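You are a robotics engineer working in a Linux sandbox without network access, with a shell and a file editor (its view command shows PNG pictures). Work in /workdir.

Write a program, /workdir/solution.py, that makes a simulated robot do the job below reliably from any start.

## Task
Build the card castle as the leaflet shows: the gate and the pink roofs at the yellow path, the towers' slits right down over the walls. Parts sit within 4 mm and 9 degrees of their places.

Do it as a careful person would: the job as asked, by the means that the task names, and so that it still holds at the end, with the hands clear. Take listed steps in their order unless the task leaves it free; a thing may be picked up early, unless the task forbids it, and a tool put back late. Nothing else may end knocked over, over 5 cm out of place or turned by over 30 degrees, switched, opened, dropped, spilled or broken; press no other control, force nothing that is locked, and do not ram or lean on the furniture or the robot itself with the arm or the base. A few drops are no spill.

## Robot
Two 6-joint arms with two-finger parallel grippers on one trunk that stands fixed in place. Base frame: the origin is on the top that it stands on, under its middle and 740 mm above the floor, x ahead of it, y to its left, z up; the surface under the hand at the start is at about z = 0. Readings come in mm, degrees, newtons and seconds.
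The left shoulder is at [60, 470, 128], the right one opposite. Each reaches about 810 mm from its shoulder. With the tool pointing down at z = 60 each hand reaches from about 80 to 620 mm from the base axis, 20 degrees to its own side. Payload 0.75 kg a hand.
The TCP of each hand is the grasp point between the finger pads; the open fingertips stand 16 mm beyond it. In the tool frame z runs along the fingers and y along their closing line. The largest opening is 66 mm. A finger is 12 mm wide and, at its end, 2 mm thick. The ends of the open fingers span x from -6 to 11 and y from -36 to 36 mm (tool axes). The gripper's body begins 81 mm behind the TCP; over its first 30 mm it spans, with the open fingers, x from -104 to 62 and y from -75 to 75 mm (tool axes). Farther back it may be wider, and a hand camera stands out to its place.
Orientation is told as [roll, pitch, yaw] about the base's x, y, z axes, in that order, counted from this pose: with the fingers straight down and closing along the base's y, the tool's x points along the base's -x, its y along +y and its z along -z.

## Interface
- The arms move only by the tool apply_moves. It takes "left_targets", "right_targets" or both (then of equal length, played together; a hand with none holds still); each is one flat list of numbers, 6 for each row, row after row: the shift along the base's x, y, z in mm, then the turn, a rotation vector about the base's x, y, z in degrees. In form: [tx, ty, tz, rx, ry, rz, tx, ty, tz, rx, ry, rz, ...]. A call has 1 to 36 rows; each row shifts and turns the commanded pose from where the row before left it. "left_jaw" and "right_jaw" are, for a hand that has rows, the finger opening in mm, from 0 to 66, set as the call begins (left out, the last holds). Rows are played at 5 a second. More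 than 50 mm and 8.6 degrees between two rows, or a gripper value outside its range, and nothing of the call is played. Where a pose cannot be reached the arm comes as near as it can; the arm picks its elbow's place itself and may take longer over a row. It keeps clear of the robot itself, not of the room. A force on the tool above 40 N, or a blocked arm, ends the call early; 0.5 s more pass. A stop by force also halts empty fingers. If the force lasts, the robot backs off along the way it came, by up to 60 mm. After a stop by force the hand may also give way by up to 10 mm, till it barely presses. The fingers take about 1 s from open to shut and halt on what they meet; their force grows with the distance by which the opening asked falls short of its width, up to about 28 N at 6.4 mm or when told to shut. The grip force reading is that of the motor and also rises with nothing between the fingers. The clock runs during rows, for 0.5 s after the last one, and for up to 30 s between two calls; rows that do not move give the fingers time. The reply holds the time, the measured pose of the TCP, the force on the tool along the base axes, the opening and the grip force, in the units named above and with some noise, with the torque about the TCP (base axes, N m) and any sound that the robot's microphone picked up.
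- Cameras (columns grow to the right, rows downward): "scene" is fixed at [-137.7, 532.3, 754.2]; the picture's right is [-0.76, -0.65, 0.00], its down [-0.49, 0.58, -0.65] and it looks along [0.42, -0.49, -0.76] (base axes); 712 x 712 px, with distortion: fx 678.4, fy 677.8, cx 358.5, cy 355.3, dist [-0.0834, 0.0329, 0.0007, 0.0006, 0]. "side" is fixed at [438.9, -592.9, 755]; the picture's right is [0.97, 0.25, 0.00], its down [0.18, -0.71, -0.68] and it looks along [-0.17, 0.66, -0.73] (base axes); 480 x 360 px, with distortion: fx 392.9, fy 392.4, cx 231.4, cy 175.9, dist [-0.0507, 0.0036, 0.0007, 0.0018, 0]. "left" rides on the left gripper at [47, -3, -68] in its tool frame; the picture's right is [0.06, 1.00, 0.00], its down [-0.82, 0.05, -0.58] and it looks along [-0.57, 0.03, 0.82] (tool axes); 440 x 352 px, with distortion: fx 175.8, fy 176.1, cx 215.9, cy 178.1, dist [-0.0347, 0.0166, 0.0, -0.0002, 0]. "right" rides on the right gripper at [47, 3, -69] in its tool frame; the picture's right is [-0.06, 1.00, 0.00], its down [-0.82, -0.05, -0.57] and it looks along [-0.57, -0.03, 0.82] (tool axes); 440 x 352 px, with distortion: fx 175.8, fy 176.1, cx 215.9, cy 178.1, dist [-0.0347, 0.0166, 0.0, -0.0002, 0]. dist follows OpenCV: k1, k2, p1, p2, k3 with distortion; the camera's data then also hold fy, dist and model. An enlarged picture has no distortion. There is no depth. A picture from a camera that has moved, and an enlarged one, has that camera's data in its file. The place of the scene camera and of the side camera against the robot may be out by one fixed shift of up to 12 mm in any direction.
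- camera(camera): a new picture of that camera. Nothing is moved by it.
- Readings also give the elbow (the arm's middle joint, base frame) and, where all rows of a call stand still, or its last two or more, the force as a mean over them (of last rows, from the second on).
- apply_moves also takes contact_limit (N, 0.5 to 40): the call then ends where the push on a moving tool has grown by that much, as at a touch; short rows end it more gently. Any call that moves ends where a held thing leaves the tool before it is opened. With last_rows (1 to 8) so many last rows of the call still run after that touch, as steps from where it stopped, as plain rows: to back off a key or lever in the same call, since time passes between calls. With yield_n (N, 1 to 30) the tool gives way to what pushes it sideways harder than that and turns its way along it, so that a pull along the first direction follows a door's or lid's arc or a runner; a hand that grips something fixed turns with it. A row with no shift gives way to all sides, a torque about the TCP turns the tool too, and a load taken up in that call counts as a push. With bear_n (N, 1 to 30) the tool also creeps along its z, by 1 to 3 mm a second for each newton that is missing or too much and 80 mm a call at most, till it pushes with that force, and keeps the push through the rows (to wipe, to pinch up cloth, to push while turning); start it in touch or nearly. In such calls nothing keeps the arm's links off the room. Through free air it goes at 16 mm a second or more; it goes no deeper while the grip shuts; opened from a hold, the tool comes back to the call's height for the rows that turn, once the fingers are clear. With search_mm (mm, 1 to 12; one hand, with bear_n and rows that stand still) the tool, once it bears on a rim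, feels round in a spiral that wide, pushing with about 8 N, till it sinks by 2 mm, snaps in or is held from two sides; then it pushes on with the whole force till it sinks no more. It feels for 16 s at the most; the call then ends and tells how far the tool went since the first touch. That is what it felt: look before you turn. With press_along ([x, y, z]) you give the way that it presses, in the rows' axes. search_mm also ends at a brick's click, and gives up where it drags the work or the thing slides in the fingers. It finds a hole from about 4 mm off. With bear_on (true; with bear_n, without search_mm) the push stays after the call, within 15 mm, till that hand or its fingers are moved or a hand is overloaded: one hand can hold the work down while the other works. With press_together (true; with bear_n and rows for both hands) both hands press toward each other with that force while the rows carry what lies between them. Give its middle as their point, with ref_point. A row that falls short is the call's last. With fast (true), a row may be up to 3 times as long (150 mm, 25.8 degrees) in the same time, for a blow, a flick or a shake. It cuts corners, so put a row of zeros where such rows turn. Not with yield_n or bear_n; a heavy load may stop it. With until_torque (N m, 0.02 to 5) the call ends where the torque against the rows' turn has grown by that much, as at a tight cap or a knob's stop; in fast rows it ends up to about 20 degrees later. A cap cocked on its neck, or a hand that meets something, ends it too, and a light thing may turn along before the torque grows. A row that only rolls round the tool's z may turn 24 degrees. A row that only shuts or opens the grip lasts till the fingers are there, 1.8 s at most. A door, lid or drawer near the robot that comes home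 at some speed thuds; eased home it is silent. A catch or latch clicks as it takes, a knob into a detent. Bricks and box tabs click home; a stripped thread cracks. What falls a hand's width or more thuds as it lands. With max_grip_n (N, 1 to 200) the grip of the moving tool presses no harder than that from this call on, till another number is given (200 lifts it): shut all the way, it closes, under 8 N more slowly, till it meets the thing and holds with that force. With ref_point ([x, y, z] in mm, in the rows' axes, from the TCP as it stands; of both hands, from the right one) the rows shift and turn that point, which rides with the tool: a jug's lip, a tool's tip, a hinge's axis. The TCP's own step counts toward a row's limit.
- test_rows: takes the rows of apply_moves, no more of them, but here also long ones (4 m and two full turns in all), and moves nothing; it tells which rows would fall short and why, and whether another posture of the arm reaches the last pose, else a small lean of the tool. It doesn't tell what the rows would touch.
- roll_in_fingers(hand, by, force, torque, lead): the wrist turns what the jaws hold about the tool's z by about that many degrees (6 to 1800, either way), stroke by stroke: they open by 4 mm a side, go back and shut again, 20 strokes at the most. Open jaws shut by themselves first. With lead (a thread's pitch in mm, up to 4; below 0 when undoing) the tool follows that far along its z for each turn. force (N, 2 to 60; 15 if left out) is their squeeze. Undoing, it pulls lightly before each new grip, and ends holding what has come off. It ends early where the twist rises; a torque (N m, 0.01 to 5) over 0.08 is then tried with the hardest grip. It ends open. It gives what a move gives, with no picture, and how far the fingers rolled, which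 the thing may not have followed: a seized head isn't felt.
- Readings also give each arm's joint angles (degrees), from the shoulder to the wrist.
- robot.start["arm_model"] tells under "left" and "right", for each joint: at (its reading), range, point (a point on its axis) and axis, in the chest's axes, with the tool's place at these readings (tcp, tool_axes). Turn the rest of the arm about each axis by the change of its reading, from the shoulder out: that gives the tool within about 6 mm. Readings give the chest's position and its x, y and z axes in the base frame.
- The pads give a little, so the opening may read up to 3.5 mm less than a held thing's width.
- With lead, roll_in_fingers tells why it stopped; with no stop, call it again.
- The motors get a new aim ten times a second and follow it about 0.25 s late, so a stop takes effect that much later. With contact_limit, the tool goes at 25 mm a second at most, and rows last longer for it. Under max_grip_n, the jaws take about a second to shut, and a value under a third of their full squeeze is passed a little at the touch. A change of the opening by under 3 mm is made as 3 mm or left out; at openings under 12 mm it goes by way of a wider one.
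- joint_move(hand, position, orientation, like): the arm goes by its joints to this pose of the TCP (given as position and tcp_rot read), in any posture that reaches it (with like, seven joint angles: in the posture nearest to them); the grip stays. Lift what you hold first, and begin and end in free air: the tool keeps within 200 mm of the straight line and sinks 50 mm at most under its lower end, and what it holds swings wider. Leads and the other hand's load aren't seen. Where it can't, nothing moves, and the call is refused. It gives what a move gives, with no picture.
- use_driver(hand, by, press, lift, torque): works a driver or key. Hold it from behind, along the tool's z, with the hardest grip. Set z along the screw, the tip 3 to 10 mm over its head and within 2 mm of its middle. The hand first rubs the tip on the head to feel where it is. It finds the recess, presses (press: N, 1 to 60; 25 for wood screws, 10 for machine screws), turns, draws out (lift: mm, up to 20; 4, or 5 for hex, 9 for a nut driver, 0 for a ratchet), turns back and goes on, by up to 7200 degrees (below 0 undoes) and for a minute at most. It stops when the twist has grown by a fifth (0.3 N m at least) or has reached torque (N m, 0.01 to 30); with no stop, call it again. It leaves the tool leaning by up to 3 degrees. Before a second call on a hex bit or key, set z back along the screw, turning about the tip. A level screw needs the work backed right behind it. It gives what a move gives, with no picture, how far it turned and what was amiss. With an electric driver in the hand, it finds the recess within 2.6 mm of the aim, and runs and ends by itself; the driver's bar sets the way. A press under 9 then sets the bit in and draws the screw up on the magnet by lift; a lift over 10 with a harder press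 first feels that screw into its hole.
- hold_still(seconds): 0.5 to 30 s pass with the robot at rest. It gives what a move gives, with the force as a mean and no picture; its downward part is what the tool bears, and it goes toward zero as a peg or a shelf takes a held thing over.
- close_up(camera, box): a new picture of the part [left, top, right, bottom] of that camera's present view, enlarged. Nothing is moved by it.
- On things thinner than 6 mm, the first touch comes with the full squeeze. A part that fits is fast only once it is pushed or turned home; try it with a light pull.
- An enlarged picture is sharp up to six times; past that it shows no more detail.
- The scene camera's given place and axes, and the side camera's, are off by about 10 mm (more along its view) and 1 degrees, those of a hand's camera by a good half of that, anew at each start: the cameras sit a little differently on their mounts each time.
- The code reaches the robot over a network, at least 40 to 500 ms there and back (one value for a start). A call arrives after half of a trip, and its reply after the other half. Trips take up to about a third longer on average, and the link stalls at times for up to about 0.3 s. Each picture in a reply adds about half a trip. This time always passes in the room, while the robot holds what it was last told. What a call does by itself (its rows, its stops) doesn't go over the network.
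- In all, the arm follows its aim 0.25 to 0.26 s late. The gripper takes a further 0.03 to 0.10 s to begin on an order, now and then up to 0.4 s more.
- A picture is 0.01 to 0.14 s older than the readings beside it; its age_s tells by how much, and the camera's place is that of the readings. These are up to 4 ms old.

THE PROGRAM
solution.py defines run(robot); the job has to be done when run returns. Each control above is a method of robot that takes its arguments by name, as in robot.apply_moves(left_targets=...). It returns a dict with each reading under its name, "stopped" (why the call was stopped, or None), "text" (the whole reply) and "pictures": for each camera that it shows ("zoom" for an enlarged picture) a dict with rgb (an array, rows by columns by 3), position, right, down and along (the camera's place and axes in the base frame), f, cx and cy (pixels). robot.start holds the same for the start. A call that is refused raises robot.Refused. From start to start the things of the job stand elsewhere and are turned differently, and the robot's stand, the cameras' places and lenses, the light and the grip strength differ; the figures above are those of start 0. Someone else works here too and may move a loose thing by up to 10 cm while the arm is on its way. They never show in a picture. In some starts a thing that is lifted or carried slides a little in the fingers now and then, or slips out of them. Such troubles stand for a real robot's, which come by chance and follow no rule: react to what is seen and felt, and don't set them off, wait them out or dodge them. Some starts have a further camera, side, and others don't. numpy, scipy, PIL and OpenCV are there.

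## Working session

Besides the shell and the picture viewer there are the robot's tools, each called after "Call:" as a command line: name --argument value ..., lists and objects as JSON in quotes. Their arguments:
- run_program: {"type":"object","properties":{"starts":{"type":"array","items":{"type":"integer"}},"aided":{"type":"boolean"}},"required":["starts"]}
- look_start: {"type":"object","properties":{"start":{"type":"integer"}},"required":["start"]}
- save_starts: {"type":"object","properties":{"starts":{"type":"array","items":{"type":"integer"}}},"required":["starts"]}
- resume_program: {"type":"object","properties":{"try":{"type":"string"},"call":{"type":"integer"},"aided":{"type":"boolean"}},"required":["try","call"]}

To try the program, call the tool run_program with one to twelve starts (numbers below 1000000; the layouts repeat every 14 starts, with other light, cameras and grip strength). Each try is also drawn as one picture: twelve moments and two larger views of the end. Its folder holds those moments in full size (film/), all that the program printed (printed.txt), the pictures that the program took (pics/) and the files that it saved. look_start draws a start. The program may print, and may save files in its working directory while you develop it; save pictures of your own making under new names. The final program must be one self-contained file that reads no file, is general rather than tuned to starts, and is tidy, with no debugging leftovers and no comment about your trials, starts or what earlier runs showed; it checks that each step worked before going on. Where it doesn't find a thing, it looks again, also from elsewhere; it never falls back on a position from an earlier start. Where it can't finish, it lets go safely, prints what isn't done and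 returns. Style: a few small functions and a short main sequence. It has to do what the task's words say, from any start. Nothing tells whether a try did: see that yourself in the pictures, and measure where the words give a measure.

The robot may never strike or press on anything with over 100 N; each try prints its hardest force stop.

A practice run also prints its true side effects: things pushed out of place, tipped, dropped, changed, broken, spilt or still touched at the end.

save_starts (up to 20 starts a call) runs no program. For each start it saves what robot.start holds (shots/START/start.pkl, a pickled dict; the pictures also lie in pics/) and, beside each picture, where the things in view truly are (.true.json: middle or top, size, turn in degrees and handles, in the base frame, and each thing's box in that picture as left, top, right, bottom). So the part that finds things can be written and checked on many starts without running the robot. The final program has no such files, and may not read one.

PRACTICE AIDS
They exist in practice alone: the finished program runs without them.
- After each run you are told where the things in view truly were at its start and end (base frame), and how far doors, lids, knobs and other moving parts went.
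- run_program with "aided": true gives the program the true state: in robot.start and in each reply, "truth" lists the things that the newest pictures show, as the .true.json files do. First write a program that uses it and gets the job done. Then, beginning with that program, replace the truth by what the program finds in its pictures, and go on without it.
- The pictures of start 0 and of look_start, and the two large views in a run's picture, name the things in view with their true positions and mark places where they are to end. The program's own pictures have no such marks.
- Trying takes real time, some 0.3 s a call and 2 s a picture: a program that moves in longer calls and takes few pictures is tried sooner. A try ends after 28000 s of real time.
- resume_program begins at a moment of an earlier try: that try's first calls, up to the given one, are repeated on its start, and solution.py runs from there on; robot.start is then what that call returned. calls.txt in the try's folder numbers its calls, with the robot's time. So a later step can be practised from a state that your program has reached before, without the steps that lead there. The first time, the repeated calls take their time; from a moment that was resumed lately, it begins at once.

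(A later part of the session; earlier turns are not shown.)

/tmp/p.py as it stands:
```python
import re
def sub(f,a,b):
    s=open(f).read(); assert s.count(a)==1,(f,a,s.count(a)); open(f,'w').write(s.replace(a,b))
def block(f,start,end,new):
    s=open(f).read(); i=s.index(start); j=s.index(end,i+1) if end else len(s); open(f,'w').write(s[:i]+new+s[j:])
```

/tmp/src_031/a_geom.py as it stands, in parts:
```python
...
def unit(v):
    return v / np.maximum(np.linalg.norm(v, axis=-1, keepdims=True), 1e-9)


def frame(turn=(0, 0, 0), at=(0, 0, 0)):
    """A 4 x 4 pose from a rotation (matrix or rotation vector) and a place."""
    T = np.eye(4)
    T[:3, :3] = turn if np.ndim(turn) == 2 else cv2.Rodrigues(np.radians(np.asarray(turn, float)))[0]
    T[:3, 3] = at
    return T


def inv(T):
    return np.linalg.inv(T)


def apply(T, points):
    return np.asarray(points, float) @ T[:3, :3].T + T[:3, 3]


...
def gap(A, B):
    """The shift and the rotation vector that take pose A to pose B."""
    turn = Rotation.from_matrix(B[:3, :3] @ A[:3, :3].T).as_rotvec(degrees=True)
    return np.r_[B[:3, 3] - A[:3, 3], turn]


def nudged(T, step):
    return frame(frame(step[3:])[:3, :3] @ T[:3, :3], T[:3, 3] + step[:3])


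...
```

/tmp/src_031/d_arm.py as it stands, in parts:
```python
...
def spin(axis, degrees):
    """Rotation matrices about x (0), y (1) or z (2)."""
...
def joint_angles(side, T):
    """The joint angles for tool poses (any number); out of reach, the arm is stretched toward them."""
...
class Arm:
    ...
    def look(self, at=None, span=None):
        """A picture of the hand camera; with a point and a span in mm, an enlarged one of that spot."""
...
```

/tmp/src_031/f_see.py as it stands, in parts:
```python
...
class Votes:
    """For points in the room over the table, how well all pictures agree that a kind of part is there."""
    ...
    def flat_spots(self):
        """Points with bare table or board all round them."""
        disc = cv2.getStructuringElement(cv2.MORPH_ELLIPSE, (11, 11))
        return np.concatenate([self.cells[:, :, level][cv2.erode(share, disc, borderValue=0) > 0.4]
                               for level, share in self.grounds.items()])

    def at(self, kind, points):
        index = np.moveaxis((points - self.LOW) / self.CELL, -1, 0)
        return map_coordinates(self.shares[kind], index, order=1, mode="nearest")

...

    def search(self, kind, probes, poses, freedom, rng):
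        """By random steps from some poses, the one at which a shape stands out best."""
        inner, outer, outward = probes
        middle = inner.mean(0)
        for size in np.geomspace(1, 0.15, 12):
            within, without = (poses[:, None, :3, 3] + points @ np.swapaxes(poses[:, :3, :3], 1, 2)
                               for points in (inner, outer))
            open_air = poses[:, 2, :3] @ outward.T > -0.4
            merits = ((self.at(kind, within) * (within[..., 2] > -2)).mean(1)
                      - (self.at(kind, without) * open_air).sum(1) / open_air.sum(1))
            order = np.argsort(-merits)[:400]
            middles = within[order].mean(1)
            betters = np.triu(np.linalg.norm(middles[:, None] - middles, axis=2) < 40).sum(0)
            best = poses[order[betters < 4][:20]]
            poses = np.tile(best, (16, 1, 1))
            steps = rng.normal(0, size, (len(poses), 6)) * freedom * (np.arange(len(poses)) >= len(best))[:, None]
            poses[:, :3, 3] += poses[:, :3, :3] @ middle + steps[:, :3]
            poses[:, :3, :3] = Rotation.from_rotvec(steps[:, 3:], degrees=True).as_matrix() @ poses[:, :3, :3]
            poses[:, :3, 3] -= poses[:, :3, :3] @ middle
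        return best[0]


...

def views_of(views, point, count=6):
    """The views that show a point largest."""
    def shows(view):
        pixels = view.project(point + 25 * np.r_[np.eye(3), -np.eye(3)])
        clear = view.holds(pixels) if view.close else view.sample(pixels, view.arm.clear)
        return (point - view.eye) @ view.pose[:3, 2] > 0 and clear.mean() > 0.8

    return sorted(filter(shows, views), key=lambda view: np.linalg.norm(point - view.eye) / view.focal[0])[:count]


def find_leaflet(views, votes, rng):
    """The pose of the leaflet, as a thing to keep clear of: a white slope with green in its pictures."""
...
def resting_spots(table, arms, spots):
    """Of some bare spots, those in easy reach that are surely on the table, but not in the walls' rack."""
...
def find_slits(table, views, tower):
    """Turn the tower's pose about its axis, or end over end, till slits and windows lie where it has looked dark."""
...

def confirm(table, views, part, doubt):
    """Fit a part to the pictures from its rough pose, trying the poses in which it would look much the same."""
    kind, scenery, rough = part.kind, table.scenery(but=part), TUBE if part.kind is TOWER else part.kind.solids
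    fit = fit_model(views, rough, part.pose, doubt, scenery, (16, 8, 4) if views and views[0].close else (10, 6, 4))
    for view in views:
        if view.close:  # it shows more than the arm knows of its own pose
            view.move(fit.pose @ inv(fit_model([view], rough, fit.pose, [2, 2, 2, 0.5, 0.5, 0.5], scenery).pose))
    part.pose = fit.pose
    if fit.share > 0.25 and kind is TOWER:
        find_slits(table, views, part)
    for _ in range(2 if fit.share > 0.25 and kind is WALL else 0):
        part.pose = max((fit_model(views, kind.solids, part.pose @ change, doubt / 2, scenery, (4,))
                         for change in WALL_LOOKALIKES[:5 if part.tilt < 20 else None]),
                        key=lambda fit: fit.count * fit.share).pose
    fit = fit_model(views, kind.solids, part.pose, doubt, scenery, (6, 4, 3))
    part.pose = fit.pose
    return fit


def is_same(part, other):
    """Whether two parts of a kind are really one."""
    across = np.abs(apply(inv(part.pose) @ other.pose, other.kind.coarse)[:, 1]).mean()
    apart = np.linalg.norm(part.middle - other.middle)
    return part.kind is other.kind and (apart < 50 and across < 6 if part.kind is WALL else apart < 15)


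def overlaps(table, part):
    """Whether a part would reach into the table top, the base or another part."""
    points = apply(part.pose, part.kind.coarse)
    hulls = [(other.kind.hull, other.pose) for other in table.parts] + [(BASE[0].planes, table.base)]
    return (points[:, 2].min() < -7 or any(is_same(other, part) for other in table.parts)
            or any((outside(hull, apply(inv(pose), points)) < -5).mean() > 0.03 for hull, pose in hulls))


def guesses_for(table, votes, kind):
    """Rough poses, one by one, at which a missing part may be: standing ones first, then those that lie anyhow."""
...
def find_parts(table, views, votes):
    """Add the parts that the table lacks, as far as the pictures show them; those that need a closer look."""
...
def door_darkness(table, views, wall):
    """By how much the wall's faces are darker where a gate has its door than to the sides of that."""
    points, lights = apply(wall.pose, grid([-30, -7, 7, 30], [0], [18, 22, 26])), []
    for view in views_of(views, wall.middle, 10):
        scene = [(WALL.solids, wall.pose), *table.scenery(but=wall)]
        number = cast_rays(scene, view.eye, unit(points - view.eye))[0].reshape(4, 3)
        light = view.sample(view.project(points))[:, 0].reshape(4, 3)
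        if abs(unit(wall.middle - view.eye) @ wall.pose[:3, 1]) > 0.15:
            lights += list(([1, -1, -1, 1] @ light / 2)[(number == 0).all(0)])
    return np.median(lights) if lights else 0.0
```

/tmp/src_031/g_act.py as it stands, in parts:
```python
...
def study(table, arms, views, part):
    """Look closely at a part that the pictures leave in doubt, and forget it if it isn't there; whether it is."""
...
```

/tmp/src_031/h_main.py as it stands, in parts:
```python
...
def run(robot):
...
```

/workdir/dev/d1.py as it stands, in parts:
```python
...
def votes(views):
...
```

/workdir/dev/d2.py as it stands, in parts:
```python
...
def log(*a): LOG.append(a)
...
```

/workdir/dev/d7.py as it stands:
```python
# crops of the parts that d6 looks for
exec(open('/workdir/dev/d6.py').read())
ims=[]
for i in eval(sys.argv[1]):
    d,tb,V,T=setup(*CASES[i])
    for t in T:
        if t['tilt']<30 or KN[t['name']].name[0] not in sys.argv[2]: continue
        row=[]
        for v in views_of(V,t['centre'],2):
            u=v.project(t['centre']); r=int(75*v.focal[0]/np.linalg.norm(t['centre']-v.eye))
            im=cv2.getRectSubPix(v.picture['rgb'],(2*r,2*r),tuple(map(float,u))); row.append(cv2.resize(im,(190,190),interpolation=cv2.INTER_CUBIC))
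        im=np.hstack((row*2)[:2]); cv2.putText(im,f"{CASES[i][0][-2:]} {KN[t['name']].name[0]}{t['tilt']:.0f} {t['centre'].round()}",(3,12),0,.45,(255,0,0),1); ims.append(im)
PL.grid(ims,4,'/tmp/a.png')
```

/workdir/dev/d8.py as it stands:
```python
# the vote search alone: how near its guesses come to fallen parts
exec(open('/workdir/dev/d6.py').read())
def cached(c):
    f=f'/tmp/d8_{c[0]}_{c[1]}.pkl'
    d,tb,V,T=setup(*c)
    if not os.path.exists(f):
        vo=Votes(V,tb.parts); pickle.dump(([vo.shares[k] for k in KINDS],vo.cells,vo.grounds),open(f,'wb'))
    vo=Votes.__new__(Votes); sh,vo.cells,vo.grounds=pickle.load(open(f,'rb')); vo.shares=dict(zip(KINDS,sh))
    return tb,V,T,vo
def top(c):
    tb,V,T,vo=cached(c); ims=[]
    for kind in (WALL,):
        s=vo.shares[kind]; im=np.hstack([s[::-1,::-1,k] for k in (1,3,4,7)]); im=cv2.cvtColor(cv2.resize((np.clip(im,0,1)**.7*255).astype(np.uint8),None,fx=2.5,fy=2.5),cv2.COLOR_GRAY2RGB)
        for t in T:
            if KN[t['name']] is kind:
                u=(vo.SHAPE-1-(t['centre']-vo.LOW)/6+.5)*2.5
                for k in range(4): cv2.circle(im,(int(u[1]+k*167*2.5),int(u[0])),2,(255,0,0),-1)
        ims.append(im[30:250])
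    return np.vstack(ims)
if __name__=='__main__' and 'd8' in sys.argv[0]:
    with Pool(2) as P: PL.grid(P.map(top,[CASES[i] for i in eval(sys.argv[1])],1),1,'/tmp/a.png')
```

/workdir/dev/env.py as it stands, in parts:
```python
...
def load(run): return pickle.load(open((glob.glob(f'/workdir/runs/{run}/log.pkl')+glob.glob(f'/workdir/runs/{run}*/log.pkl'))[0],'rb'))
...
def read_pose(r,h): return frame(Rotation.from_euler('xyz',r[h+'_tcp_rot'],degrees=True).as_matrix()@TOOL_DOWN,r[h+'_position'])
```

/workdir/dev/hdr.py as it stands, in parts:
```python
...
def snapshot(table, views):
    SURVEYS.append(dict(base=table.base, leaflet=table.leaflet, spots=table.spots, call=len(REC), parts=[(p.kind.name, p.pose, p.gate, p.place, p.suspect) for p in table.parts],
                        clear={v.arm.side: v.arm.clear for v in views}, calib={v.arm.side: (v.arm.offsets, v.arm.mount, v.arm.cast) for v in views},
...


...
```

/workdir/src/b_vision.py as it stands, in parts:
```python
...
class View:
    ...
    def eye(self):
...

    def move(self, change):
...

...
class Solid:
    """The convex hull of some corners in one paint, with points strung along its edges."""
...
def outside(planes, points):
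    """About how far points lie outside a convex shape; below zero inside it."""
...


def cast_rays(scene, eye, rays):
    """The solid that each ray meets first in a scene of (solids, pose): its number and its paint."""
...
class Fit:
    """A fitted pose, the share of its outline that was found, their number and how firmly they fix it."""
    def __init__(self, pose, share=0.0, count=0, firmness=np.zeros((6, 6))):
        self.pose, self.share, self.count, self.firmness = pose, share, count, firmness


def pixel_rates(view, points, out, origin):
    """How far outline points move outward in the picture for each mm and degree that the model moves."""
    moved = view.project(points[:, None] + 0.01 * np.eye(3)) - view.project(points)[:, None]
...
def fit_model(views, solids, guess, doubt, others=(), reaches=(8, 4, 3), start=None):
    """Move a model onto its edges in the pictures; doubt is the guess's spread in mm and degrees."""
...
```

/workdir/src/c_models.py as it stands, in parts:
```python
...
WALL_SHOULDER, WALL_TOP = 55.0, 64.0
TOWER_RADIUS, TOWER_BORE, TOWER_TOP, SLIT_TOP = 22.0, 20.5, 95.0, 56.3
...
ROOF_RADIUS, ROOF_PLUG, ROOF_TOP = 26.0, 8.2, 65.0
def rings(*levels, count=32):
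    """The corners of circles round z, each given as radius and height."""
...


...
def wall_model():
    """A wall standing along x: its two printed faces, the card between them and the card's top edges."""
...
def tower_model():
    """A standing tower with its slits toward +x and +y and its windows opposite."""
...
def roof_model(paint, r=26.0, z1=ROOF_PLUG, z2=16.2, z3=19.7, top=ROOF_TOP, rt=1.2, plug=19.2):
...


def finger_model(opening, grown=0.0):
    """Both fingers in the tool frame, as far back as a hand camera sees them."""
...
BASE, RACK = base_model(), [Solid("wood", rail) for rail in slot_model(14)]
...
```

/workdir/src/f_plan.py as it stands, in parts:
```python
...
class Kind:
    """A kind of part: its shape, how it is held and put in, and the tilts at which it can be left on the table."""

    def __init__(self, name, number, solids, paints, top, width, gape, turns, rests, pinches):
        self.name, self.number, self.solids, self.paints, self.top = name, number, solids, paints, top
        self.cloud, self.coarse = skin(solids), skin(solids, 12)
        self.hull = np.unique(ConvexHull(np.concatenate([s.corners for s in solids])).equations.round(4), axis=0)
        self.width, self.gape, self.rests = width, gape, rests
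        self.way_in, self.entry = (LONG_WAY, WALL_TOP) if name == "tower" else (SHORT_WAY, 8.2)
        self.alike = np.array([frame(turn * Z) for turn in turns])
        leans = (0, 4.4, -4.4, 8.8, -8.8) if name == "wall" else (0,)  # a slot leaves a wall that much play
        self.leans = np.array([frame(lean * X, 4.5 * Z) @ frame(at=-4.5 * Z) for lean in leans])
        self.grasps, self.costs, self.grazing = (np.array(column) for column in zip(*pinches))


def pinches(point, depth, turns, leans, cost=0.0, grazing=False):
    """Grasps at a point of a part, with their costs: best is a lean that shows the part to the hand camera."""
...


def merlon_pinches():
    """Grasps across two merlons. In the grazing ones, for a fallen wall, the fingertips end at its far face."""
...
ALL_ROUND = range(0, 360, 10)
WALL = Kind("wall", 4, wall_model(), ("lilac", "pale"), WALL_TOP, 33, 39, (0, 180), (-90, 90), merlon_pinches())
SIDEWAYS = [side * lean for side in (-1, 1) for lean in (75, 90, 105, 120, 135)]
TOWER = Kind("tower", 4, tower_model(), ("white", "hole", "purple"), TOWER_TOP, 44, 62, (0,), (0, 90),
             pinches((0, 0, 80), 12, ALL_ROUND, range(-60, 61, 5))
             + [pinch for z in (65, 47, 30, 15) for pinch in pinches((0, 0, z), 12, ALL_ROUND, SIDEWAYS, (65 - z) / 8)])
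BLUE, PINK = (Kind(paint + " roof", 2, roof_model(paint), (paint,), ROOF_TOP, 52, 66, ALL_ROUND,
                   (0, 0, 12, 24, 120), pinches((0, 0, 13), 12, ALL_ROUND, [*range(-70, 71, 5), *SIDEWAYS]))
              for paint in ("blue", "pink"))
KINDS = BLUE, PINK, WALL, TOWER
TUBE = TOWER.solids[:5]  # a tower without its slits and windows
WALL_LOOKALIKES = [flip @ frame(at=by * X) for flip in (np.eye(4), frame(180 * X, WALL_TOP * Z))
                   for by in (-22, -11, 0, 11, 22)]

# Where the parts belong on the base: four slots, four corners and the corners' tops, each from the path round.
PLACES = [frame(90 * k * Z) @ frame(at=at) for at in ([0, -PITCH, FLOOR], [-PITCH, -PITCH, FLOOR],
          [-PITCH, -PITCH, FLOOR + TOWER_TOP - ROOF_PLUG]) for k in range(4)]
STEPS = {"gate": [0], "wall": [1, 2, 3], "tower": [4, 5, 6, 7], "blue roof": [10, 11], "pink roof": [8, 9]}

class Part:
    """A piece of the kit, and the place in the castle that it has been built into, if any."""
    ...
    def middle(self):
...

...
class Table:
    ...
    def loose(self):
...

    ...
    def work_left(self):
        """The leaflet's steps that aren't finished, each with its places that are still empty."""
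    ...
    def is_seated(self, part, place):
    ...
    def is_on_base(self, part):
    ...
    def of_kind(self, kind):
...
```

View /tmp/a.png

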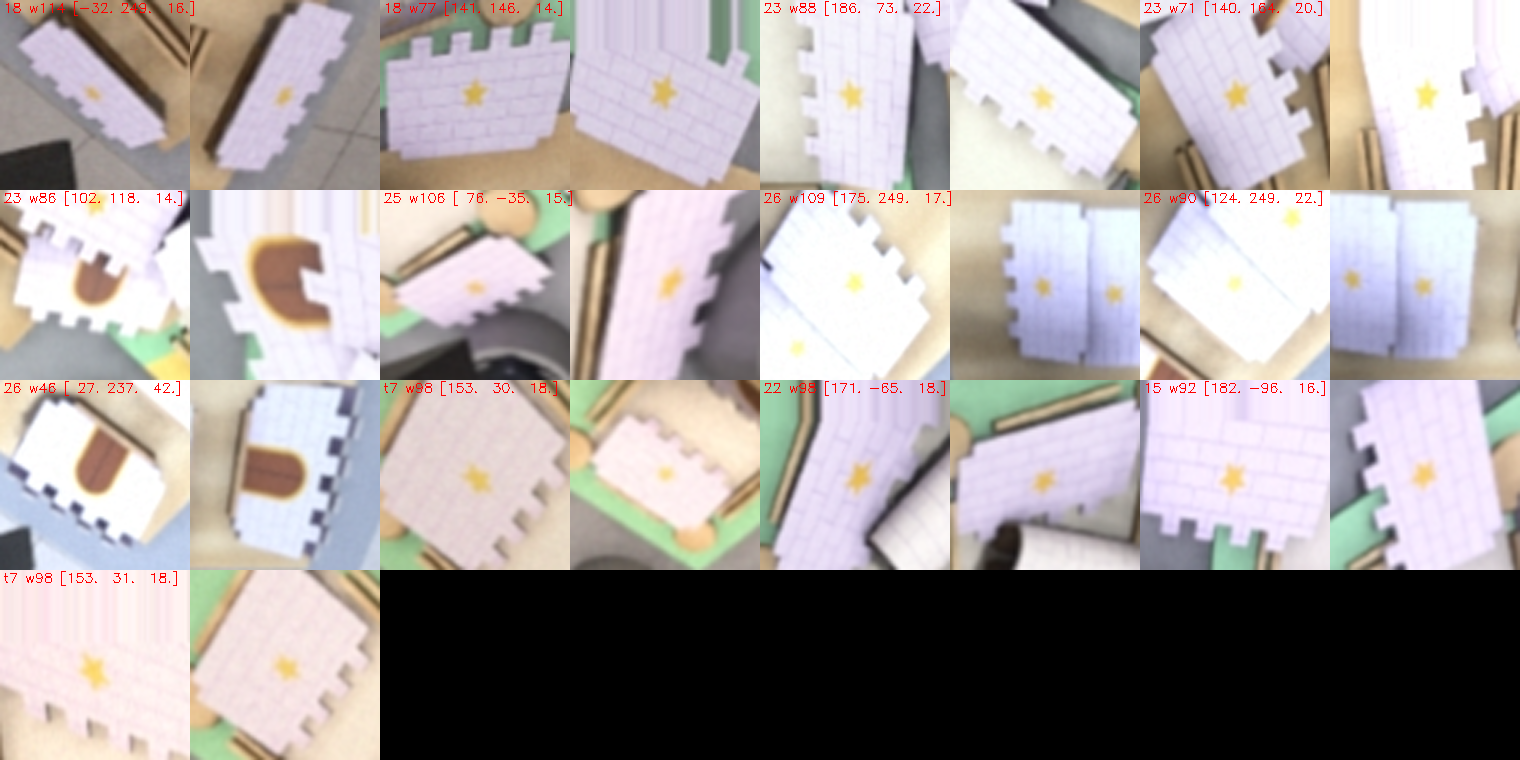

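```bash
cd /workdir; python3 - <<'E'
exec(open('/tmp/p.py').read())
f='src/f_see.py'
sub(f,'''            open_air = poses[:, 2, :3] @ outward.T > -0.4
            merits = ((self.at(kind, within) * (within[..., 2] > -2)).mean(1)
                      - (self.at(kind, without) * open_air).sum(1) / open_air.sum(1))''',
'''            beside = np.clip(1.1 - np.abs(poses[:, 2, :3] @ outward.T - 0.15) / 0.7, 0.001, 1)  # votes blur up and down
            merits = ((self.at(kind, within) * (within[..., 2] > -2)).mean(1)
                      - (self.at(kind, without) * beside).sum(1) / beside.sum(1))''')
E
cat > /tmp/try.py <<'E'
def fallen_guess(table,votes,kind):
    rng=table.rng
    return votes.search(kind, probes_of(kind, rng), votes.scattered(kind, False, rng), [6, 6, 6, 10, 10, 10], rng)
def probes_of(kind, rng, count=130):
    points = rng.uniform(kind.cloud.min(0) - 12, kind.cloud.max(0) + 12, (12000, 3))
    height = outside(kind.hull, points)
    inner, outer = points[np.abs(height + 3) < 3.5][:count], points[np.abs(height - 7) < 3][:count]
    if kind is WALL:
        flat=points*[1,0,1]; h=outside(kind.hull,flat)
        outer=np.r_[outer[:count//2],flat[np.abs(h-7)<3][:count//2]]
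    return inner, outer, kind.hull[(outer @ kind.hull[:, :3].T + kind.hull[:, 3]).argmax(1), :3]
def scattered(self, kind, upright, rng, count=6000):
        share, (x, _, z) = self.shares[kind].astype(float), np.moveaxis(self.cells, -1, 0)
        salience = np.clip(gaussian_filter(share, 1.2) - gaussian_filter(share, 5), 1e-6, None) ** 2
        salience *= (np.abs(x - 175) < 250) & (np.abs(z - 7 - kind.top / 2) < 7 if upright else (z>-1)&(z < ZM))
        tilts = rng.choice([0] if upright else [20, 45, 70, 90, 90, 90, 90, 120], count)
        rolls = rng.uniform(0, 360, count) if kind is not WALL else rng.normal(0,10,count)
        poses = np.tile(np.eye(4), (count, 1, 1))
        poses[:, :3, :3] = spin(2, rng.uniform(0, 360, count)) @ spin(0, tilts) @ spin(2, rolls)
        poses[:, :3, 3] = rng.choice(self.cells.reshape(-1, 3), count, p=salience.ravel() / salience.sum())
        return poses @ frame(at=-kind.top / 2 * Z)
Votes.scattered=scattered
ZM=int(os.environ.get('ZM',110))
E
export OMP_NUM_THREADS=1 OPENBLAS_NUM_THREADS=1; time python3 dev/d10.py;  ZM=50 python3 dev/d10.py
```

```text
0 | b119 z24: #0 e5 dz-3 t136 | p119 z17: #0 e6 dz6 t82 | w92 z16: #0 e5 dz3 t91 | t90 z26: #0 e6 dz5 t89  16s
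1 | p109 z21: #0 e4 dz-2 t119 | w114 z16: #0 e6 dz-1 t113 | w77 z14: #1 e5 dz3 t85 | t90 z27: #0 e5 dz5 t87  14s
2 | t90 z27: #0 e4 dz4 t90  4s
3 | b93 z26: #2 e5 dz-4 t73 | p119 z24: #0 e12 dz10 t84 | w98 z18: #3 e4 dz4 t104 | t90 z34: #1 e15 dz6 t93  18s
4 | w88 z22: #7 e53 dz9 t52 | w71 z20: #4 e3 dz1 t88 | w86 z14: #2 e43 dz5 t129 | t90 z22: #0 e5 dz5 t90  7s
5 | w106 z15: #8 e1 dz-0 t74 | t88 z24: #0 e4 dz4 t85  9s
6 | b117 z16: #1 e14 dz-2 t111 | w109 z17: #8 e5 dz-2 t100 | w90 z22: #0 e34 dz-7 t65 | w46 z42: #0 e126 dz-27 t65 | t100 z28: #0 e5 dz5 t98  14s
7 | w98 z18: #9 e15 dz10 t75  6s
8 | w98 z18: #2 e4 dz3 t81  4s
18 19 of 26
0 | b119 z24: #0 e6 dz-2 t138 | p119 z17: #0 e9 dz7 t83 | w92 z16: #0 e4 dz4 t90 | t90 z26: #0 e7 dz6 t90  18s
1 | p109 z21: #0 e6 dz6 t76 | w114 z16: #7 e9 dz-9 t72 | w77 z14: #3 e7 dz4 t70 | t90 z27: #0 e4 dz4 t88  13s
2 | t90 z27: #0 e7 dz7 t88  5s
3 | b93 z26: #0 e2 dz2 t89 | p119 z24: #2 e12 dz-10 t112 | w98 z18: #0 e3 dz3 t83 | t90 z34: #1 e11 dz5 t95  15s
4 | w88 z22: #8 e5 dz-1 t91 | w71 z20: #0 e8 dz3 t103 | w86 z14: #3 e47 dz-2 t89 | t90 z22: #0 e3 dz3 t94  9s
5 | w106 z15: #0 e6 dz5 t74 | t88 z24: #0 e5 dz5 t93  7s
6 | b117 z16: #8 e14 dz-1 t129 | w109 z17: #3 e4 dz4 t123 | w90 z22: #1 e29 dz6 t112 | w46 z42: #8 e123 dz4 t51 | t100 z28: #0 e5 dz5 t80  10s
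7 | w98 z18: #2 e9 dz7 t106  3s
8 | w98 z18: #5 e6 dz5 t84  3s
17 22 of 26
real	0m50.373s
user	1m31.754s
sys	0m3.407s
```

```bash
cd /workdir; python3 - <<'E'
exec(open('/tmp/p.py').read())
f='src/f_see.py'
block(f,'    def scattered(','    def search(','''    def scattered(self, kind, upright, rng, count=6000):
        """Random poses, standing or fallen, whose middles lie where the votes stand out."""
        share, (x, _, z) = self.shares[kind].astype(float), np.moveaxis(self.cells, -1, 0)
        salience = np.clip(gaussian_filter(share, 1.2) - gaussian_filter(share, 5), 1e-6, None) ** 2
        salience *= np.abs(z - 7 - kind.top / 2) < 7 if upright else np.interp(z, [-6, 0, 45, 60, 120], [0, 1, 1, 0.1, 0])
        salience *= np.abs(x - 175) < 250
        tilts = rng.choice([0] if upright else [20, 45, 70, 90, 90, 90, 90, 120], count)
        poses = np.tile(np.eye(4), (count, 1, 1))
        poses[:, :3, :3] = spin(2, rng.uniform(0, 360, count)) @ spin(0, tilts) @ spin(2, rng.normal(0, 10, count))
        poses[:, :3, 3] = rng.choice(self.cells.reshape(-1, 3), count, p=salience.ravel() / salience.sum())
        return poses @ frame(at=-kind.top / 2 * Z)

''')
block(f,'def probes_of(','def views_of(','''def probes_of(kind, rng, count=65):
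    """Points just inside a part, points a little way outside it, and the outward direction at those."""
    points = rng.uniform(kind.cloud.min(0) - 12, kind.cloud.max(0) + 12, (8000, 3))
    inner, outer = (np.concatenate([some[np.abs(outside(kind.hull, some) - height) < 3.3][:count]
                                    for some in (points, points[::-1] * [1, kind is not WALL, 1])]) for height in (-3, 7))
    return inner, outer, kind.hull[(outer @ kind.hull[:, :3].T + kind.hull[:, 3]).argmax(1), :3]


''')
block(f,'def confirm(','def is_same(','''def search_fit(table, views, solids, part, doubt):
    """Fit a part from its rough pose and, till that is convincing, from poses in which it would look much the same."""
    scenery, changes = table.scenery(but=part), part.kind.lookalikes
    reaches = (16, 8, 4) if views and views[0].close else (10, 6, 4)
    best = fit_model(views, solids, part.pose, doubt, scenery, reaches)
    for turn, change in enumerate([*changes, *changes[table.rng.choice(len(changes), 20)]]):
        start = nudged(best.pose @ change, table.rng.normal(0, doubt) * (turn >= len(changes)) / 2)
        if best.share > (0.2 if turn < len(changes) else 0.3) and (best.share < 0.75 or turn < len(changes)):
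            if doubt[3] > 3 or start[2, 2] > 0:
                best = max(best, fit_model(views, solids, start, doubt, scenery, reaches[turn < len(changes):]), key=Fit.merit)
    return best


def confirm(table, views, part, doubt):
    """Correct a part's pose from pictures; the fit."""
    kind, scenery, rough = part.kind, table.scenery(but=part), TUBE if part.kind is TOWER else part.kind.solids
    fit = search_fit(table, views, rough, part, doubt)
    for view in views:
        if view.close:  # it shows more than the arm knows of its own pose
            view.move(fit.pose @ inv(fit_model([view], rough, fit.pose, [2, 2, 2, 0.5, 0.5, 0.5], scenery).pose))
    part.pose = fit.pose
    if fit.share > 0.25 and kind is TOWER:
        find_slits(table, views, part)
    fit = fit_model(views, kind.solids, part.pose, doubt, scenery, (6, 4, 3))
    part.pose = fit.pose
    return fit


''')
sub(f,'''        number = cast_rays(scene, view.eye, unit(points - view.eye))[0].reshape(4, 3)''','''        number = cast_rays(scene, view.eye, unit(points - view.eye))[0].reshape(4, 3)''')
sub(f,'[(number == 0).all(0)]','[np.isin(number, (0, 1)).all(0)]')
sub('src/b_vision.py','''        self.pose, self.share, self.count, self.firmness = pose, share, count, firmness
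''','''        self.pose, self.share, self.count, self.firmness = pose, share, count, firmness

    def merit(self):
        return self.count * self.share
''')
f='src/f_plan.py'
sub(f,'turns, rests, pinches):','turns, rests, pinches, lookalikes):')
sub(f,'self.width, self.gape, self.rests = width, gape, rests','self.width, self.gape, self.rests, self.lookalikes = width, gape, rests, np.array(lookalikes)')
block(f,'WALL = Kind(','# Where the parts belong','''SIDEWAYS = [side * lean for side in (-1, 1) for lean in (75, 90, 105, 120, 135)]
WALL = Kind("wall", 4, wall_model(), ("lilac", "pale"), WALL_TOP, 33, 39, (0, 180), (-90, 90), merlon_pinches(),
            [frame(at=by * X) @ flip for flip in (frame(180 * X, WALL_TOP * Z), np.eye(4)) for by in (0, -11, 11, -22, 22)])
TOWER = Kind("tower", 4, tower_model(), ("white", "hole", "purple"), TOWER_TOP, 44, 62, (0,), (0, 90),
             pinches((0, 0, 80), 12, ALL_ROUND, range(-60, 61, 5))
             + [pinch for z in (65, 47, 30, 15) for pinch in pinches((0, 0, z), 12, ALL_ROUND, SIDEWAYS, (65 - z) / 8)],
             [frame(at=by * Z) for by in (-12, 12)])
BLUE, PINK = (Kind(paint + " roof", 2, roof_model(paint), (paint,), ROOF_TOP, 52, 66, ALL_ROUND,
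                   (0, 0, 12, 24, 120), pinches((0, 0, 13), 12, ALL_ROUND, [*range(-70, 71, 5), *SIDEWAYS]),
                   [frame(spin(2, turn) @ spin(0, tilt), 26 * Z) @ frame(at=-26 * Z)
                    for tilt in (120, 80, 40) for turn in range(0, 360, 60)])
              for paint in ("blue", "pink"))
KINDS = BLUE, PINK, WALL, TOWER
TUBE = TOWER.solids[:5]  # a tower without its slits and windows

''')
E
sed -i 's/key=lambda fit: fit.count \* fit.share/key=Fit.merit/' src/*.py
rm /tmp/try.py; export OMP_NUM_THREADS=1 OPENBLAS_NUM_THREADS=1; time python3 dev/d9.py
```

```text
0  60s | b119 ok 0.59 e2 t121 | w92 ok 0.85 e1 t92 | p119 NO 0.69 e9 t45 | w4 ok 0.75 e2 t1 | t90 ok 0.92 e3 t89
1  36s | b25 ok 0.76 e4 t21 | w114 MISS 197 | t90 ok 0.92 e3 t90 | w9 ok 0.60 e4 t1 | w77 ok 0.98 e2 t77 | p109 ok 0.63 e2 t108
2  40s | b14 ok 0.88 e1 t14 | w10 ok 0.66 e3 t1 | w0 ok 0.74 e5 t2 | t90 ok 0.97 e1 t91 | p0 ok 0.85 e1 t1
3  38s | b93 ok 0.61 e1 t94 | w98 MISS 23 | t90 ok 0.84 e1 t91 | w8 ok 0.49 e2 t1 | p119 ok 0.64 e1 t124 FALSE w3 [168. -95.  48.] [0.56]
4  46s | b0 ok 0.89 e1 t2 | w0 MISS 70 | t90 ok 0.96 e1 t90 | w88 ok 0.78 e2 t88 | w71 ok 0.87 e2 t71 | p0 ok 0.83 e1 t1 | w86 ok 0.95 e3 t87
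5  42s | b0 ok 0.67 e9 t20 | t88 ok 0.80 e2 t91 | w106 ok 0.79 e7 t80
6  76s | b117 NO 0.54 e5 t119 | w109 ok 0.82 e3 t111 | t100 ok 0.88 e2 t100 | w90 ok 0.64 e3 t90 | w46 ok 0.74 e2 t56
7  68s | w98 NO 0.52 e2 t83
8  43s | w98 ok 0.77 e1 t97
9   1s | t0 ok 0.88 e1 t0
33 of 39
real	4m4.210s
user	7m24.999s
sys	0m5.079s
```

```bash
cd /workdir; sed -i 's/views_of(V,t\[.centre.\],2)/views_of(V,t["centre"],4)/; s/r=int(75\*/r=int((75 if "w" in sys.argv[2] else 48)*/; s/np.hstack((row\*2)\[:2\])/np.hstack((row*4)[:4])/; s/PL.grid(ims,4/PL.grid(ims,2/' dev/d7.py; python3 dev/d7.py "[0,1,3,6]" bp
```

```text
(no output)
```

View /tmp/a.png

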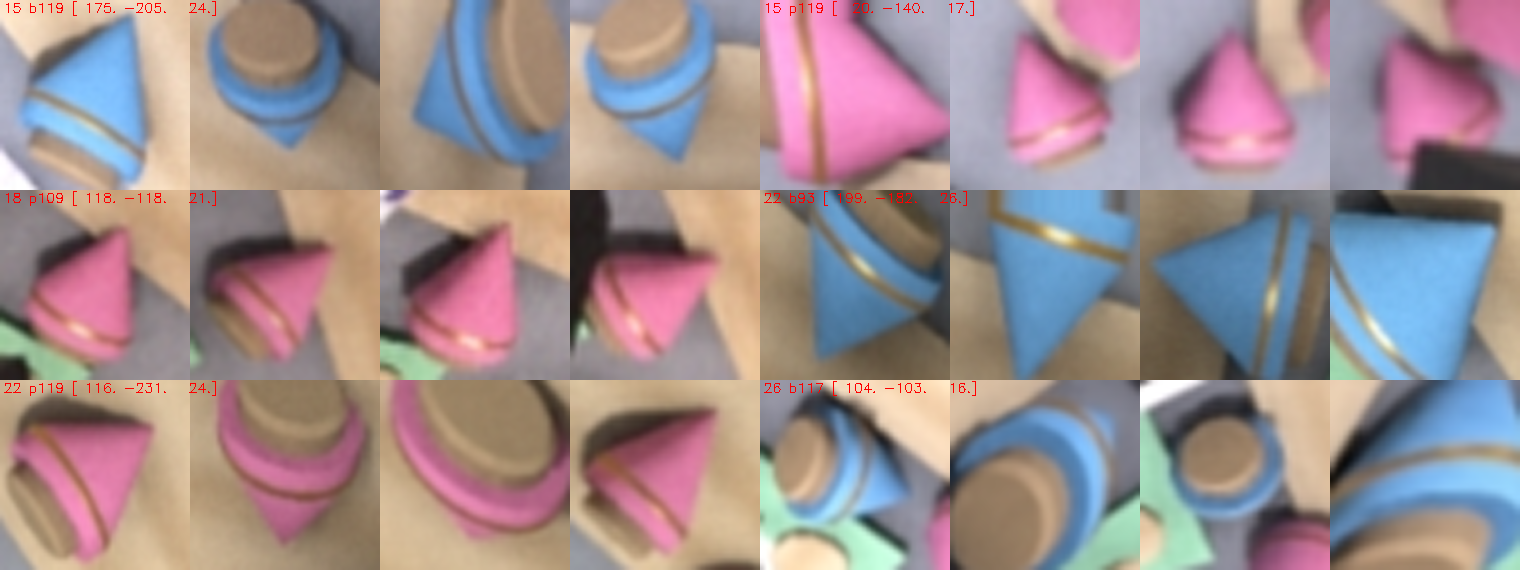

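```bash
cd /workdir; python3 - <<'E'
exec(open('/tmp/p.py').read())
block('src/c_models.py','def roof_model(','def finger_model(','''def roof_model(paint):
    """A standing roof: its cone, the gold band and the plug under it."""
    return [Solid(paint, rings((ROOF_RADIUS, ROOF_PLUG), (ROOF_RADIUS, 19.7), (1.2, ROOF_TOP), count=48), spacing=2),
            Solid("yellow", rings((ROOF_RADIUS + 0.1, 16.2), (ROOF_RADIUS + 0.1, 19.7), count=48), spacing=2),
            Solid("wood", rings((17, 0), (19.6, 2.6), (19.6, ROOF_PLUG)))]


''')
f='src/f_see.py'
block(f,'def search_fit(','def confirm(','''def search_fit(table, views, solids, part, doubt):
    """Fit a part from its rough pose and, till that is convincing, from poses in which it would look much the same."""
    def merit(fit):
        return fit.merit() * (0.5 if overlaps(table, Part(part.kind, fit.pose), part) else 1)

    scenery, changes = table.scenery(but=part), part.kind.lookalikes
    reaches = (16, 8, 4) if views and views[0].close else (10, 6, 4)
    best = fit_model(views, solids, part.pose, doubt, scenery, reaches)
    for change in changes if best.share > 0.2 and (best.share < 0.75 or part.kind is WALL) else []:
        if doubt[3] > 3 or change[2, 2] > 0:
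            best = max(best, fit_model(views, solids, best.pose @ change, doubt, scenery, reaches[1:]), key=merit)
    for change in changes[table.rng.choice(len(changes), 20)]:
        if doubt[3] > 3 and 0.3 < best.share < 0.75:
            start = nudged(best.pose @ change, table.rng.normal(0, doubt / 2))
            best = max(best, fit_model(views, solids, start, doubt, scenery, reaches), key=merit)
    return best


''')
block(f,'def overlaps(','def guesses_for(','''def overlaps(table, part, but=None):
    """Whether a part would reach into the table top, the base or another part."""
    points, others = apply(part.pose, part.kind.coarse), [other for other in table.parts if other is not but]
    hulls = [(other.kind.hull, other.pose) for other in others] + [(BASE[0].planes, table.base)]
    return (points[:, 2].min() < -7 or any(is_same(other, part) for other in others)
            or any((outside(hull, apply(inv(pose), points)) < -5).mean() > 0.03 for hull, pose in hulls))


''')
E
export OMP_NUM_THREADS=1 OPENBLAS_NUM_THREADS=1; time K=bp python3 dev/d9.py "[0,1,2,3,4,5,6]"; sed -i 's/(19.6, ROOF_PLUG)))\]/(19.6, ROOF_PLUG)), traced=False)]/' src/c_models.py;  K=bp python3 dev/d9.py "[0,1,2,3,4,5,6]"
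```

```text
0  11s | b119 ok 0.64 e1 t121 | p119 ok 0.58 e4 t122
1   7s | b25 ok 0.77 e4 t21 | p109 ok 0.62 e3 t112
2   1s | b14 ok 0.89 e1 t14 | p0 ok 0.84 e1 t1
3   6s | b93 ok 0.61 e1 t94 | p119 ok 0.67 e2 t122
4   1s | b0 ok 0.89 e1 t2 | p0 ok 0.81 e2 t1
5   3s | b0 ok 0.67 e8 t20
6   3s | b117 ok 0.61 e5 t119
12 of 12
0  19s | b119 ok 0.58 e2 t121 | p119 NO 0.55 e14 t48 FALSE p122 [   3. -138.   11.] [0.65]
1   6s | b25 ok 0.77 e4 t21 | p109 ok 0.64 e3 t111
2   1s | b14 ok 0.89 e1 t14 | p0 ok 0.84 e1 t1
3  12s | b93 ok 0.59 e0 t94 | p119 ok 0.59 e1 t125
4   1s | b0 ok 0.89 e1 t2 | p0 ok 0.81 e2 t1
5   3s | b0 ok 0.67 e8 t20
6  21s | b117 NO 0.47 e5 t116
10 of 12
real	0m19.347s
user	0m34.641s
sys	0m0.991s
```

```bash
cd /workdir; sed -i 's/(19.6, ROOF_PLUG)), traced=False)\]/(19.6, ROOF_PLUG)))]/' src/c_models.py; python3 - <<'E'
exec(open('/tmp/p.py').read())
f='src/f_see.py'
block(f,'def find_parts(','def door_darkness(','''def find_parts(table, views, votes, enough=0.58, phantoms=()):
    """Add the parts that the table lacks, as far as the pictures show them; those that need a closer look."""
    possible, doubtful = outside(BASE[0].planes, apply(inv(table.base), votes.cells)) > 4, []
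    if table.leaflet is not None:
        cells = apply(inv(table.leaflet), votes.cells)
        possible &= (cells[..., 0] < 0.47 * cells[..., 2]) | (np.abs(cells[..., 1]) > 230)
    for kind in KINDS:
        votes.shares[kind] *= possible
        for pose in guesses_for(table, votes, kind) if len(table.of_kind(kind)) < kind.number else []:
            part = Part(kind, pose)
            if any(is_same(other, part) for other in table.parts):
                continue
            doubt = [10, 10, 3, 1.5, 1.5, 15] if kind is WALL and part.tilt < 10 else [10, 10, 10, 15, 15, 15]
            fit = confirm(table, views_of(views, part.middle), part, np.array(doubt))
            good = (fit.share > (0.48 if part.racked else enough) and fit.count > 60 and not overlaps(table, part)
                    and not any(is_same(other, part) for other in phantoms))
            log("  found" if good else "  not", kind.name, part.middle.round(), round(part.tilt), 0, fit.share, fit.count)
            if good:
                table.parts.append(part)
                if kind is TOWER or fit.share < (0.6 if part.racked else 0.7) or part.tilt > 30 or table.is_on_base(part):
                    doubtful.append(part)
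                if len(table.of_kind(kind)) == kind.number:
                    break
    return doubtful


''')
f='src/h_main.py'
block(f,'def take_stock(','def run(','''def check_loose(table, views):
    """Forget the loose parts that the pictures don't show where they were; those that need a closer look."""
    doubtful = []
    for part in table.loose():
        fit = fit_model(views_of(views, part.middle), part.kind.solids, part.pose, [4, 4, 4, 3, 3, 3],
                        table.scenery(but=part), (4, 3))
        log("known", part.name, part.middle.round(), gap(part.pose, fit.pose), fit.share)
        if fit.share < 0.45 or np.abs(gap(part.pose, fit.pose)).max() > 10:
            table.parts.remove(part)
        elif fit.share < 0.6 or part.suspect:
            doubtful.append(part)
    return doubtful


def take_stock(table, arms, views):
    """Find out from the pictures where every part is, and which ones sit in their places."""
    log("survey", snapshot(table, views))
    doubtful, phantoms = check_loose(table, views), []
    for enough in (0.58, 0.48):
        if len(table.parts) < len(PLACES):
            votes = Votes(views, table.parts)
            table.leaflet = find_leaflet(views, votes, table.rng) if table.leaflet is None else table.leaflet
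            doubtful += find_parts(table, views, votes, enough, phantoms)
        phantoms, doubtful = [part for part in doubtful if not study(table, arms, views, part)], []
    walls = table.of_kind(WALL)
    if walls and not any(wall.gate for wall in walls):
        darkness = [door_darkness(table, views, wall) for wall in walls]
        log("doors", darkness)
        walls[np.argmax(darkness)].gate = max(darkness) > 0.3
    if table.spots is None:
        table.spots = resting_spots(table, arms, Votes(views, table.parts).flat_spots())
    for name, places in table.work_left():
        for part, place in itertools.product(table.loose(), places):
            if part.name == name and table.is_seated(part, place):
                part.place = place
    log("stock", [(p.name, p.middle.round(), round(p.tilt), p.place) for p in table.parts], len(table.spots))


''')
E
export OMP_NUM_THREADS=1 OPENBLAS_NUM_THREADS=1; time python3 dev/d2.py "[0,1,2,4,5,7,8,10,11,12,13,20]"
```

```text
0 votes 10 [ 1. -0.] w69[7,3] NOw56[7,2] w73[4,2] w59[4,0] w82[4,0] <-0 6/2> t79[2,0] <0 24/4> t79[2,0] <-0 17/-0> t91[4,0] NOt52(-89,-74,52) <-1 43/26> t91[2,0] |c0.05/0.72[9] |c0.02/0.76[4] |g0.67/0.61[3] |c0.04/0.80[4] n=12 20s
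1 votes 7 [-4. -0.] w59[4,1] w66[3,2] w72[1,1] w61[6,3] <1 3/1> t83[1,0] <-11 -1/-2> t77[0,0] <-0 50/17> t90[2,-1] <-2 40/39> t91[2,-1] |c0.05/0.69[6] |g0.73/0.74[1] |c0.05/0.82[1] |c0.06/0.74[6] n=12 18s
2 votes 10 [5. 3.] w68[1,1] w67[1,1] w63[2,1] w73[3,5] <0 4/1> t79[4,0] <-0 32/7> t86[1,1] <1 83/18> t96[3,-1] NOt41(350,123,48) <0 50/30> t90[1,0] |c0.06/0.77[1] |g0.72/0.82[1] |c0.03/0.76[1] |c0.06/0.74[1] n=12 22s
4 votes 8 [4. 2.] w74[3,3] w52[4,6] w75[3,1] w79[7,8] <-2 9/-1> t76[2,0] <-4 18/5> t74[1,0] <1 2/0> t76[1,0] <91 20/19> t81[2,0] |c0.06/0.75[5] |g0.73/0.58[4] |c0.04/0.76[4] |c0.06/0.79[8] n=12 11s
5 votes 7 [1. 3.] w79[2,2] NOw47[4,1] w76[2,2] w70[1,3] w56[1,2] <-1 16/2> t81[1,1] <0 15/3> t84[1,1] <-0 24/16> t95[2,0] <-0 39/38> t88[1,0] |c0.05/0.81[1] |c0.07/0.77[2] |c0.07/0.83[2] |g0.72/0.66[1] n=12 26s
7 votes 9 [-11.  -0.] w65[5,0] w69[9,0] w60[6,1] NOw56[8,1] w60[2,0] <0 24/2> t84[1,0] <0 27/1> t82[1,0] <0 24/0> t80[2,0] <1 32/26> t93[2,0] |c0.09/0.72[6] |c0.04/0.72[10] |c0.05/0.59[8] |g0.61/0.62[4] n=12 19s
8 votes 8 [1. 2.] w59[10,2] w71[2,1] w78[3,1] w65[2,1] <0 16/8> t85[1,0] <2 11/5> t78[2,1] <2 11/2> t86[2,1] <0 14/3> t76[1,0] |c0.06/0.56[10] |c0.06/0.82[2] |c0.12/0.77[2] |g0.71/0.74[2] n=12 11s
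10 votes 8 [-4. -6.] w67[2,3] w52[2,2] w81[3,2] w83[4,1] <1 16/2> t90[3,0] <0 14/3> t85[2,1] <1 22/5> t79[1,0] <1 82/16> t97[2,0] |c0.05/0.80[3] |g0.69/0.61[1] |c0.06/0.82[4] |c-0.08/0.84[4] n=12 16s
11 votes 7 [-0. -1.] w73[1,1] w65[2,3] w79[3,2] w83[3,7] <-1 28/6> t91[0,0] <90 14/14> t84[1,0] <-0 14/3> t79[2,0] <-15 2/0> t81[0,1] |c0.04/0.82[1] |g0.72/0.71[3] |c0.04/0.80[3] |c0.06/0.86[4] n=12 10s
12 votes 8 [-2. -2.] w73[4,3] NOw46[8,4] w83[4,1] w55[2,2] w50[1,2] <-1 12/3> t82[1,1] <1 25/15> t94[1,0] <0 33/33> t93[0,0] <0 43/41> t94[1,-1] |c0.05/0.71[4] |c0.03/0.82[6] |c0.05/0.77[2] |g0.71/0.57[1] n=12 21s
13 votes 9 [ -1. -10.] w76[3,1] w88[5,2] w58[2,3] w81[4,7] <-0 7/4> t91[1,0] <-0 14/3> t86[1,0] <-1 9/-0> t79[3,1] <0 45/40> t91[2,0] |c0.03/0.78[3] |c0.06/0.89[6] |g0.72/0.63[1] |c0.05/0.85[4] n=12 19s
20 votes 9 [-5.  4.] w83[3,2] w86[5,1] w63[3,2] w76[4,5] <1 24/19> t87[1,0] <0 8/1> t92[2,0] <1 32/15> t88[2,0] <0 18/5> t81[3,0] |c0.04/0.83[3] |c-0.09/0.89[5] |g0.69/0.68[3] |c0.07/0.86[3] n=12 13s
real	2m55.312s
user	5m24.417s
sys	0m4.288s
```

```bash
cd /workdir; python3 - <<'E'
exec(open('/workdir/dev/env.py').read())
d=load('031_start11')
for h in ('left','right'):
    m=d['start']['arm_model'][h]
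    print({k:(v if k!='joints' else [j['range'] for j in v]) for k,v in m.items()} if isinstance(m,dict) else m)
last=None
for k,(n,kw,r) in enumerate(d['rec']):
    if n=='test_rows' and 'short' in r['text'] and ('joint' in r['text']):
        h='left' if 'left_targets' in kw else 'right'
        T=read_pose(last,h)
        for row in np.reshape(kw[h+'_targets'],(-1,6)): T=nudged(T,row)
        print(k,h,joint_angles(1 if h=='left' else -1,T),r['text'][:420])
    if 'left_position' in r: last=r
E
```

```text
{'at': [0.12, -3.81, 0.0, 99.27, -0.13, 85.39, 0.11], 'range': [[-175.0, 175.0], [-104.0, 70.0], [0.0, 0.0], [2.0, 178.0], [-175.0, 175.0], [-105.0, 126.0], [-175.0, 175.0]], 'point': [[60.0, 470.0, -48.0], [60.0, 470.0, 0.0], [60.0, 470.0, 0.0], [99.5, 469.9, 303.3], [298.6, 469.5, 284.3], [398.1, 469.3, 274.8], [396.6, 469.5, 170.0]], 'axis': [[0.0, 0.0, -1.0], [0.0021, 1.0, 0.0], [0.0, 0.0, 0.0], [0.0021, 1.0, 0.0], [-0.9955, 0.0021, 0.0952], [0.0023, 1.0, 0.0023], [0.0148, -0.0023, 0.9999]], 'slides': [False, False, False, False, False, False, False], 'tcp': [395.2, 469.8, 75.0], 'tool_axes': [[-0.9999, -0.0004, 0.014], [-0.0003, 1.0, 0.0023], [-0.014, 0.0023, -0.9999]]}
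{'at': [3.36, -12.08, 0.0, 85.08, -0.13, 107.82, 3.24], 'range': [[-175.0, 175.0], [-104.0, 70.0], [0.0, 0.0], [2.0, 178.0], [-175.0, 175.0], [-105.0, 126.0], [-175.0, 175.0]], 'point': [[60.0, -470.0, -48.0], [60.0, -470.0, 0.0], [60.0, -470.0, 0.0], [55.5, -470.3, 305.9], [246.4, -459.1, 364.3], [341.9, -453.5, 393.6], [340.4, -453.8, 288.8]], 'axis': [[0.0, 0.0, 1.0], [-0.0586, 0.9983, 0.0], [0.0, 0.0, 0.0], [-0.0586, 0.9983, 0.0], [0.9547, 0.056, 0.2923], [-0.058, 0.9983, -0.0021], [-0.0141, -0.003, -0.9999]], 'slides': [False, False, False, False, False, False, False], 'tcp': [339.1, -454.0, 193.8], 'tool_axes': [[-0.9999, -0.0007, 0.0133], [-0.0007, 1.0, -0.0029], [-0.0133, -0.003, -0.9999]]}
122 left [-60.64  50.72  42.56 -21.91 100.12 -57.5 ] left hand would fall short: row 10, 11, 12 (row 10: joint 5 at its end (1 is at the shoulder); short by 19.0 mm and 6.0 degrees; no clear posture reaches the last pose from here; it does with the tool turned by [-27.0, 2.0, 13.0] degrees about the base axes)
126 left [-60.64  50.72  42.56 -21.91 100.12 -57.5 ] left hand would fall short: row 10, 11, 12 (row 10: joint 5 at its end (1 is at the shoulder); short by 19.0 mm and 6.0 degrees; no clear posture reaches the last pose from here; it does with the tool turned by [-27.0, 2.0, 13.0] degrees about the base axes)
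```

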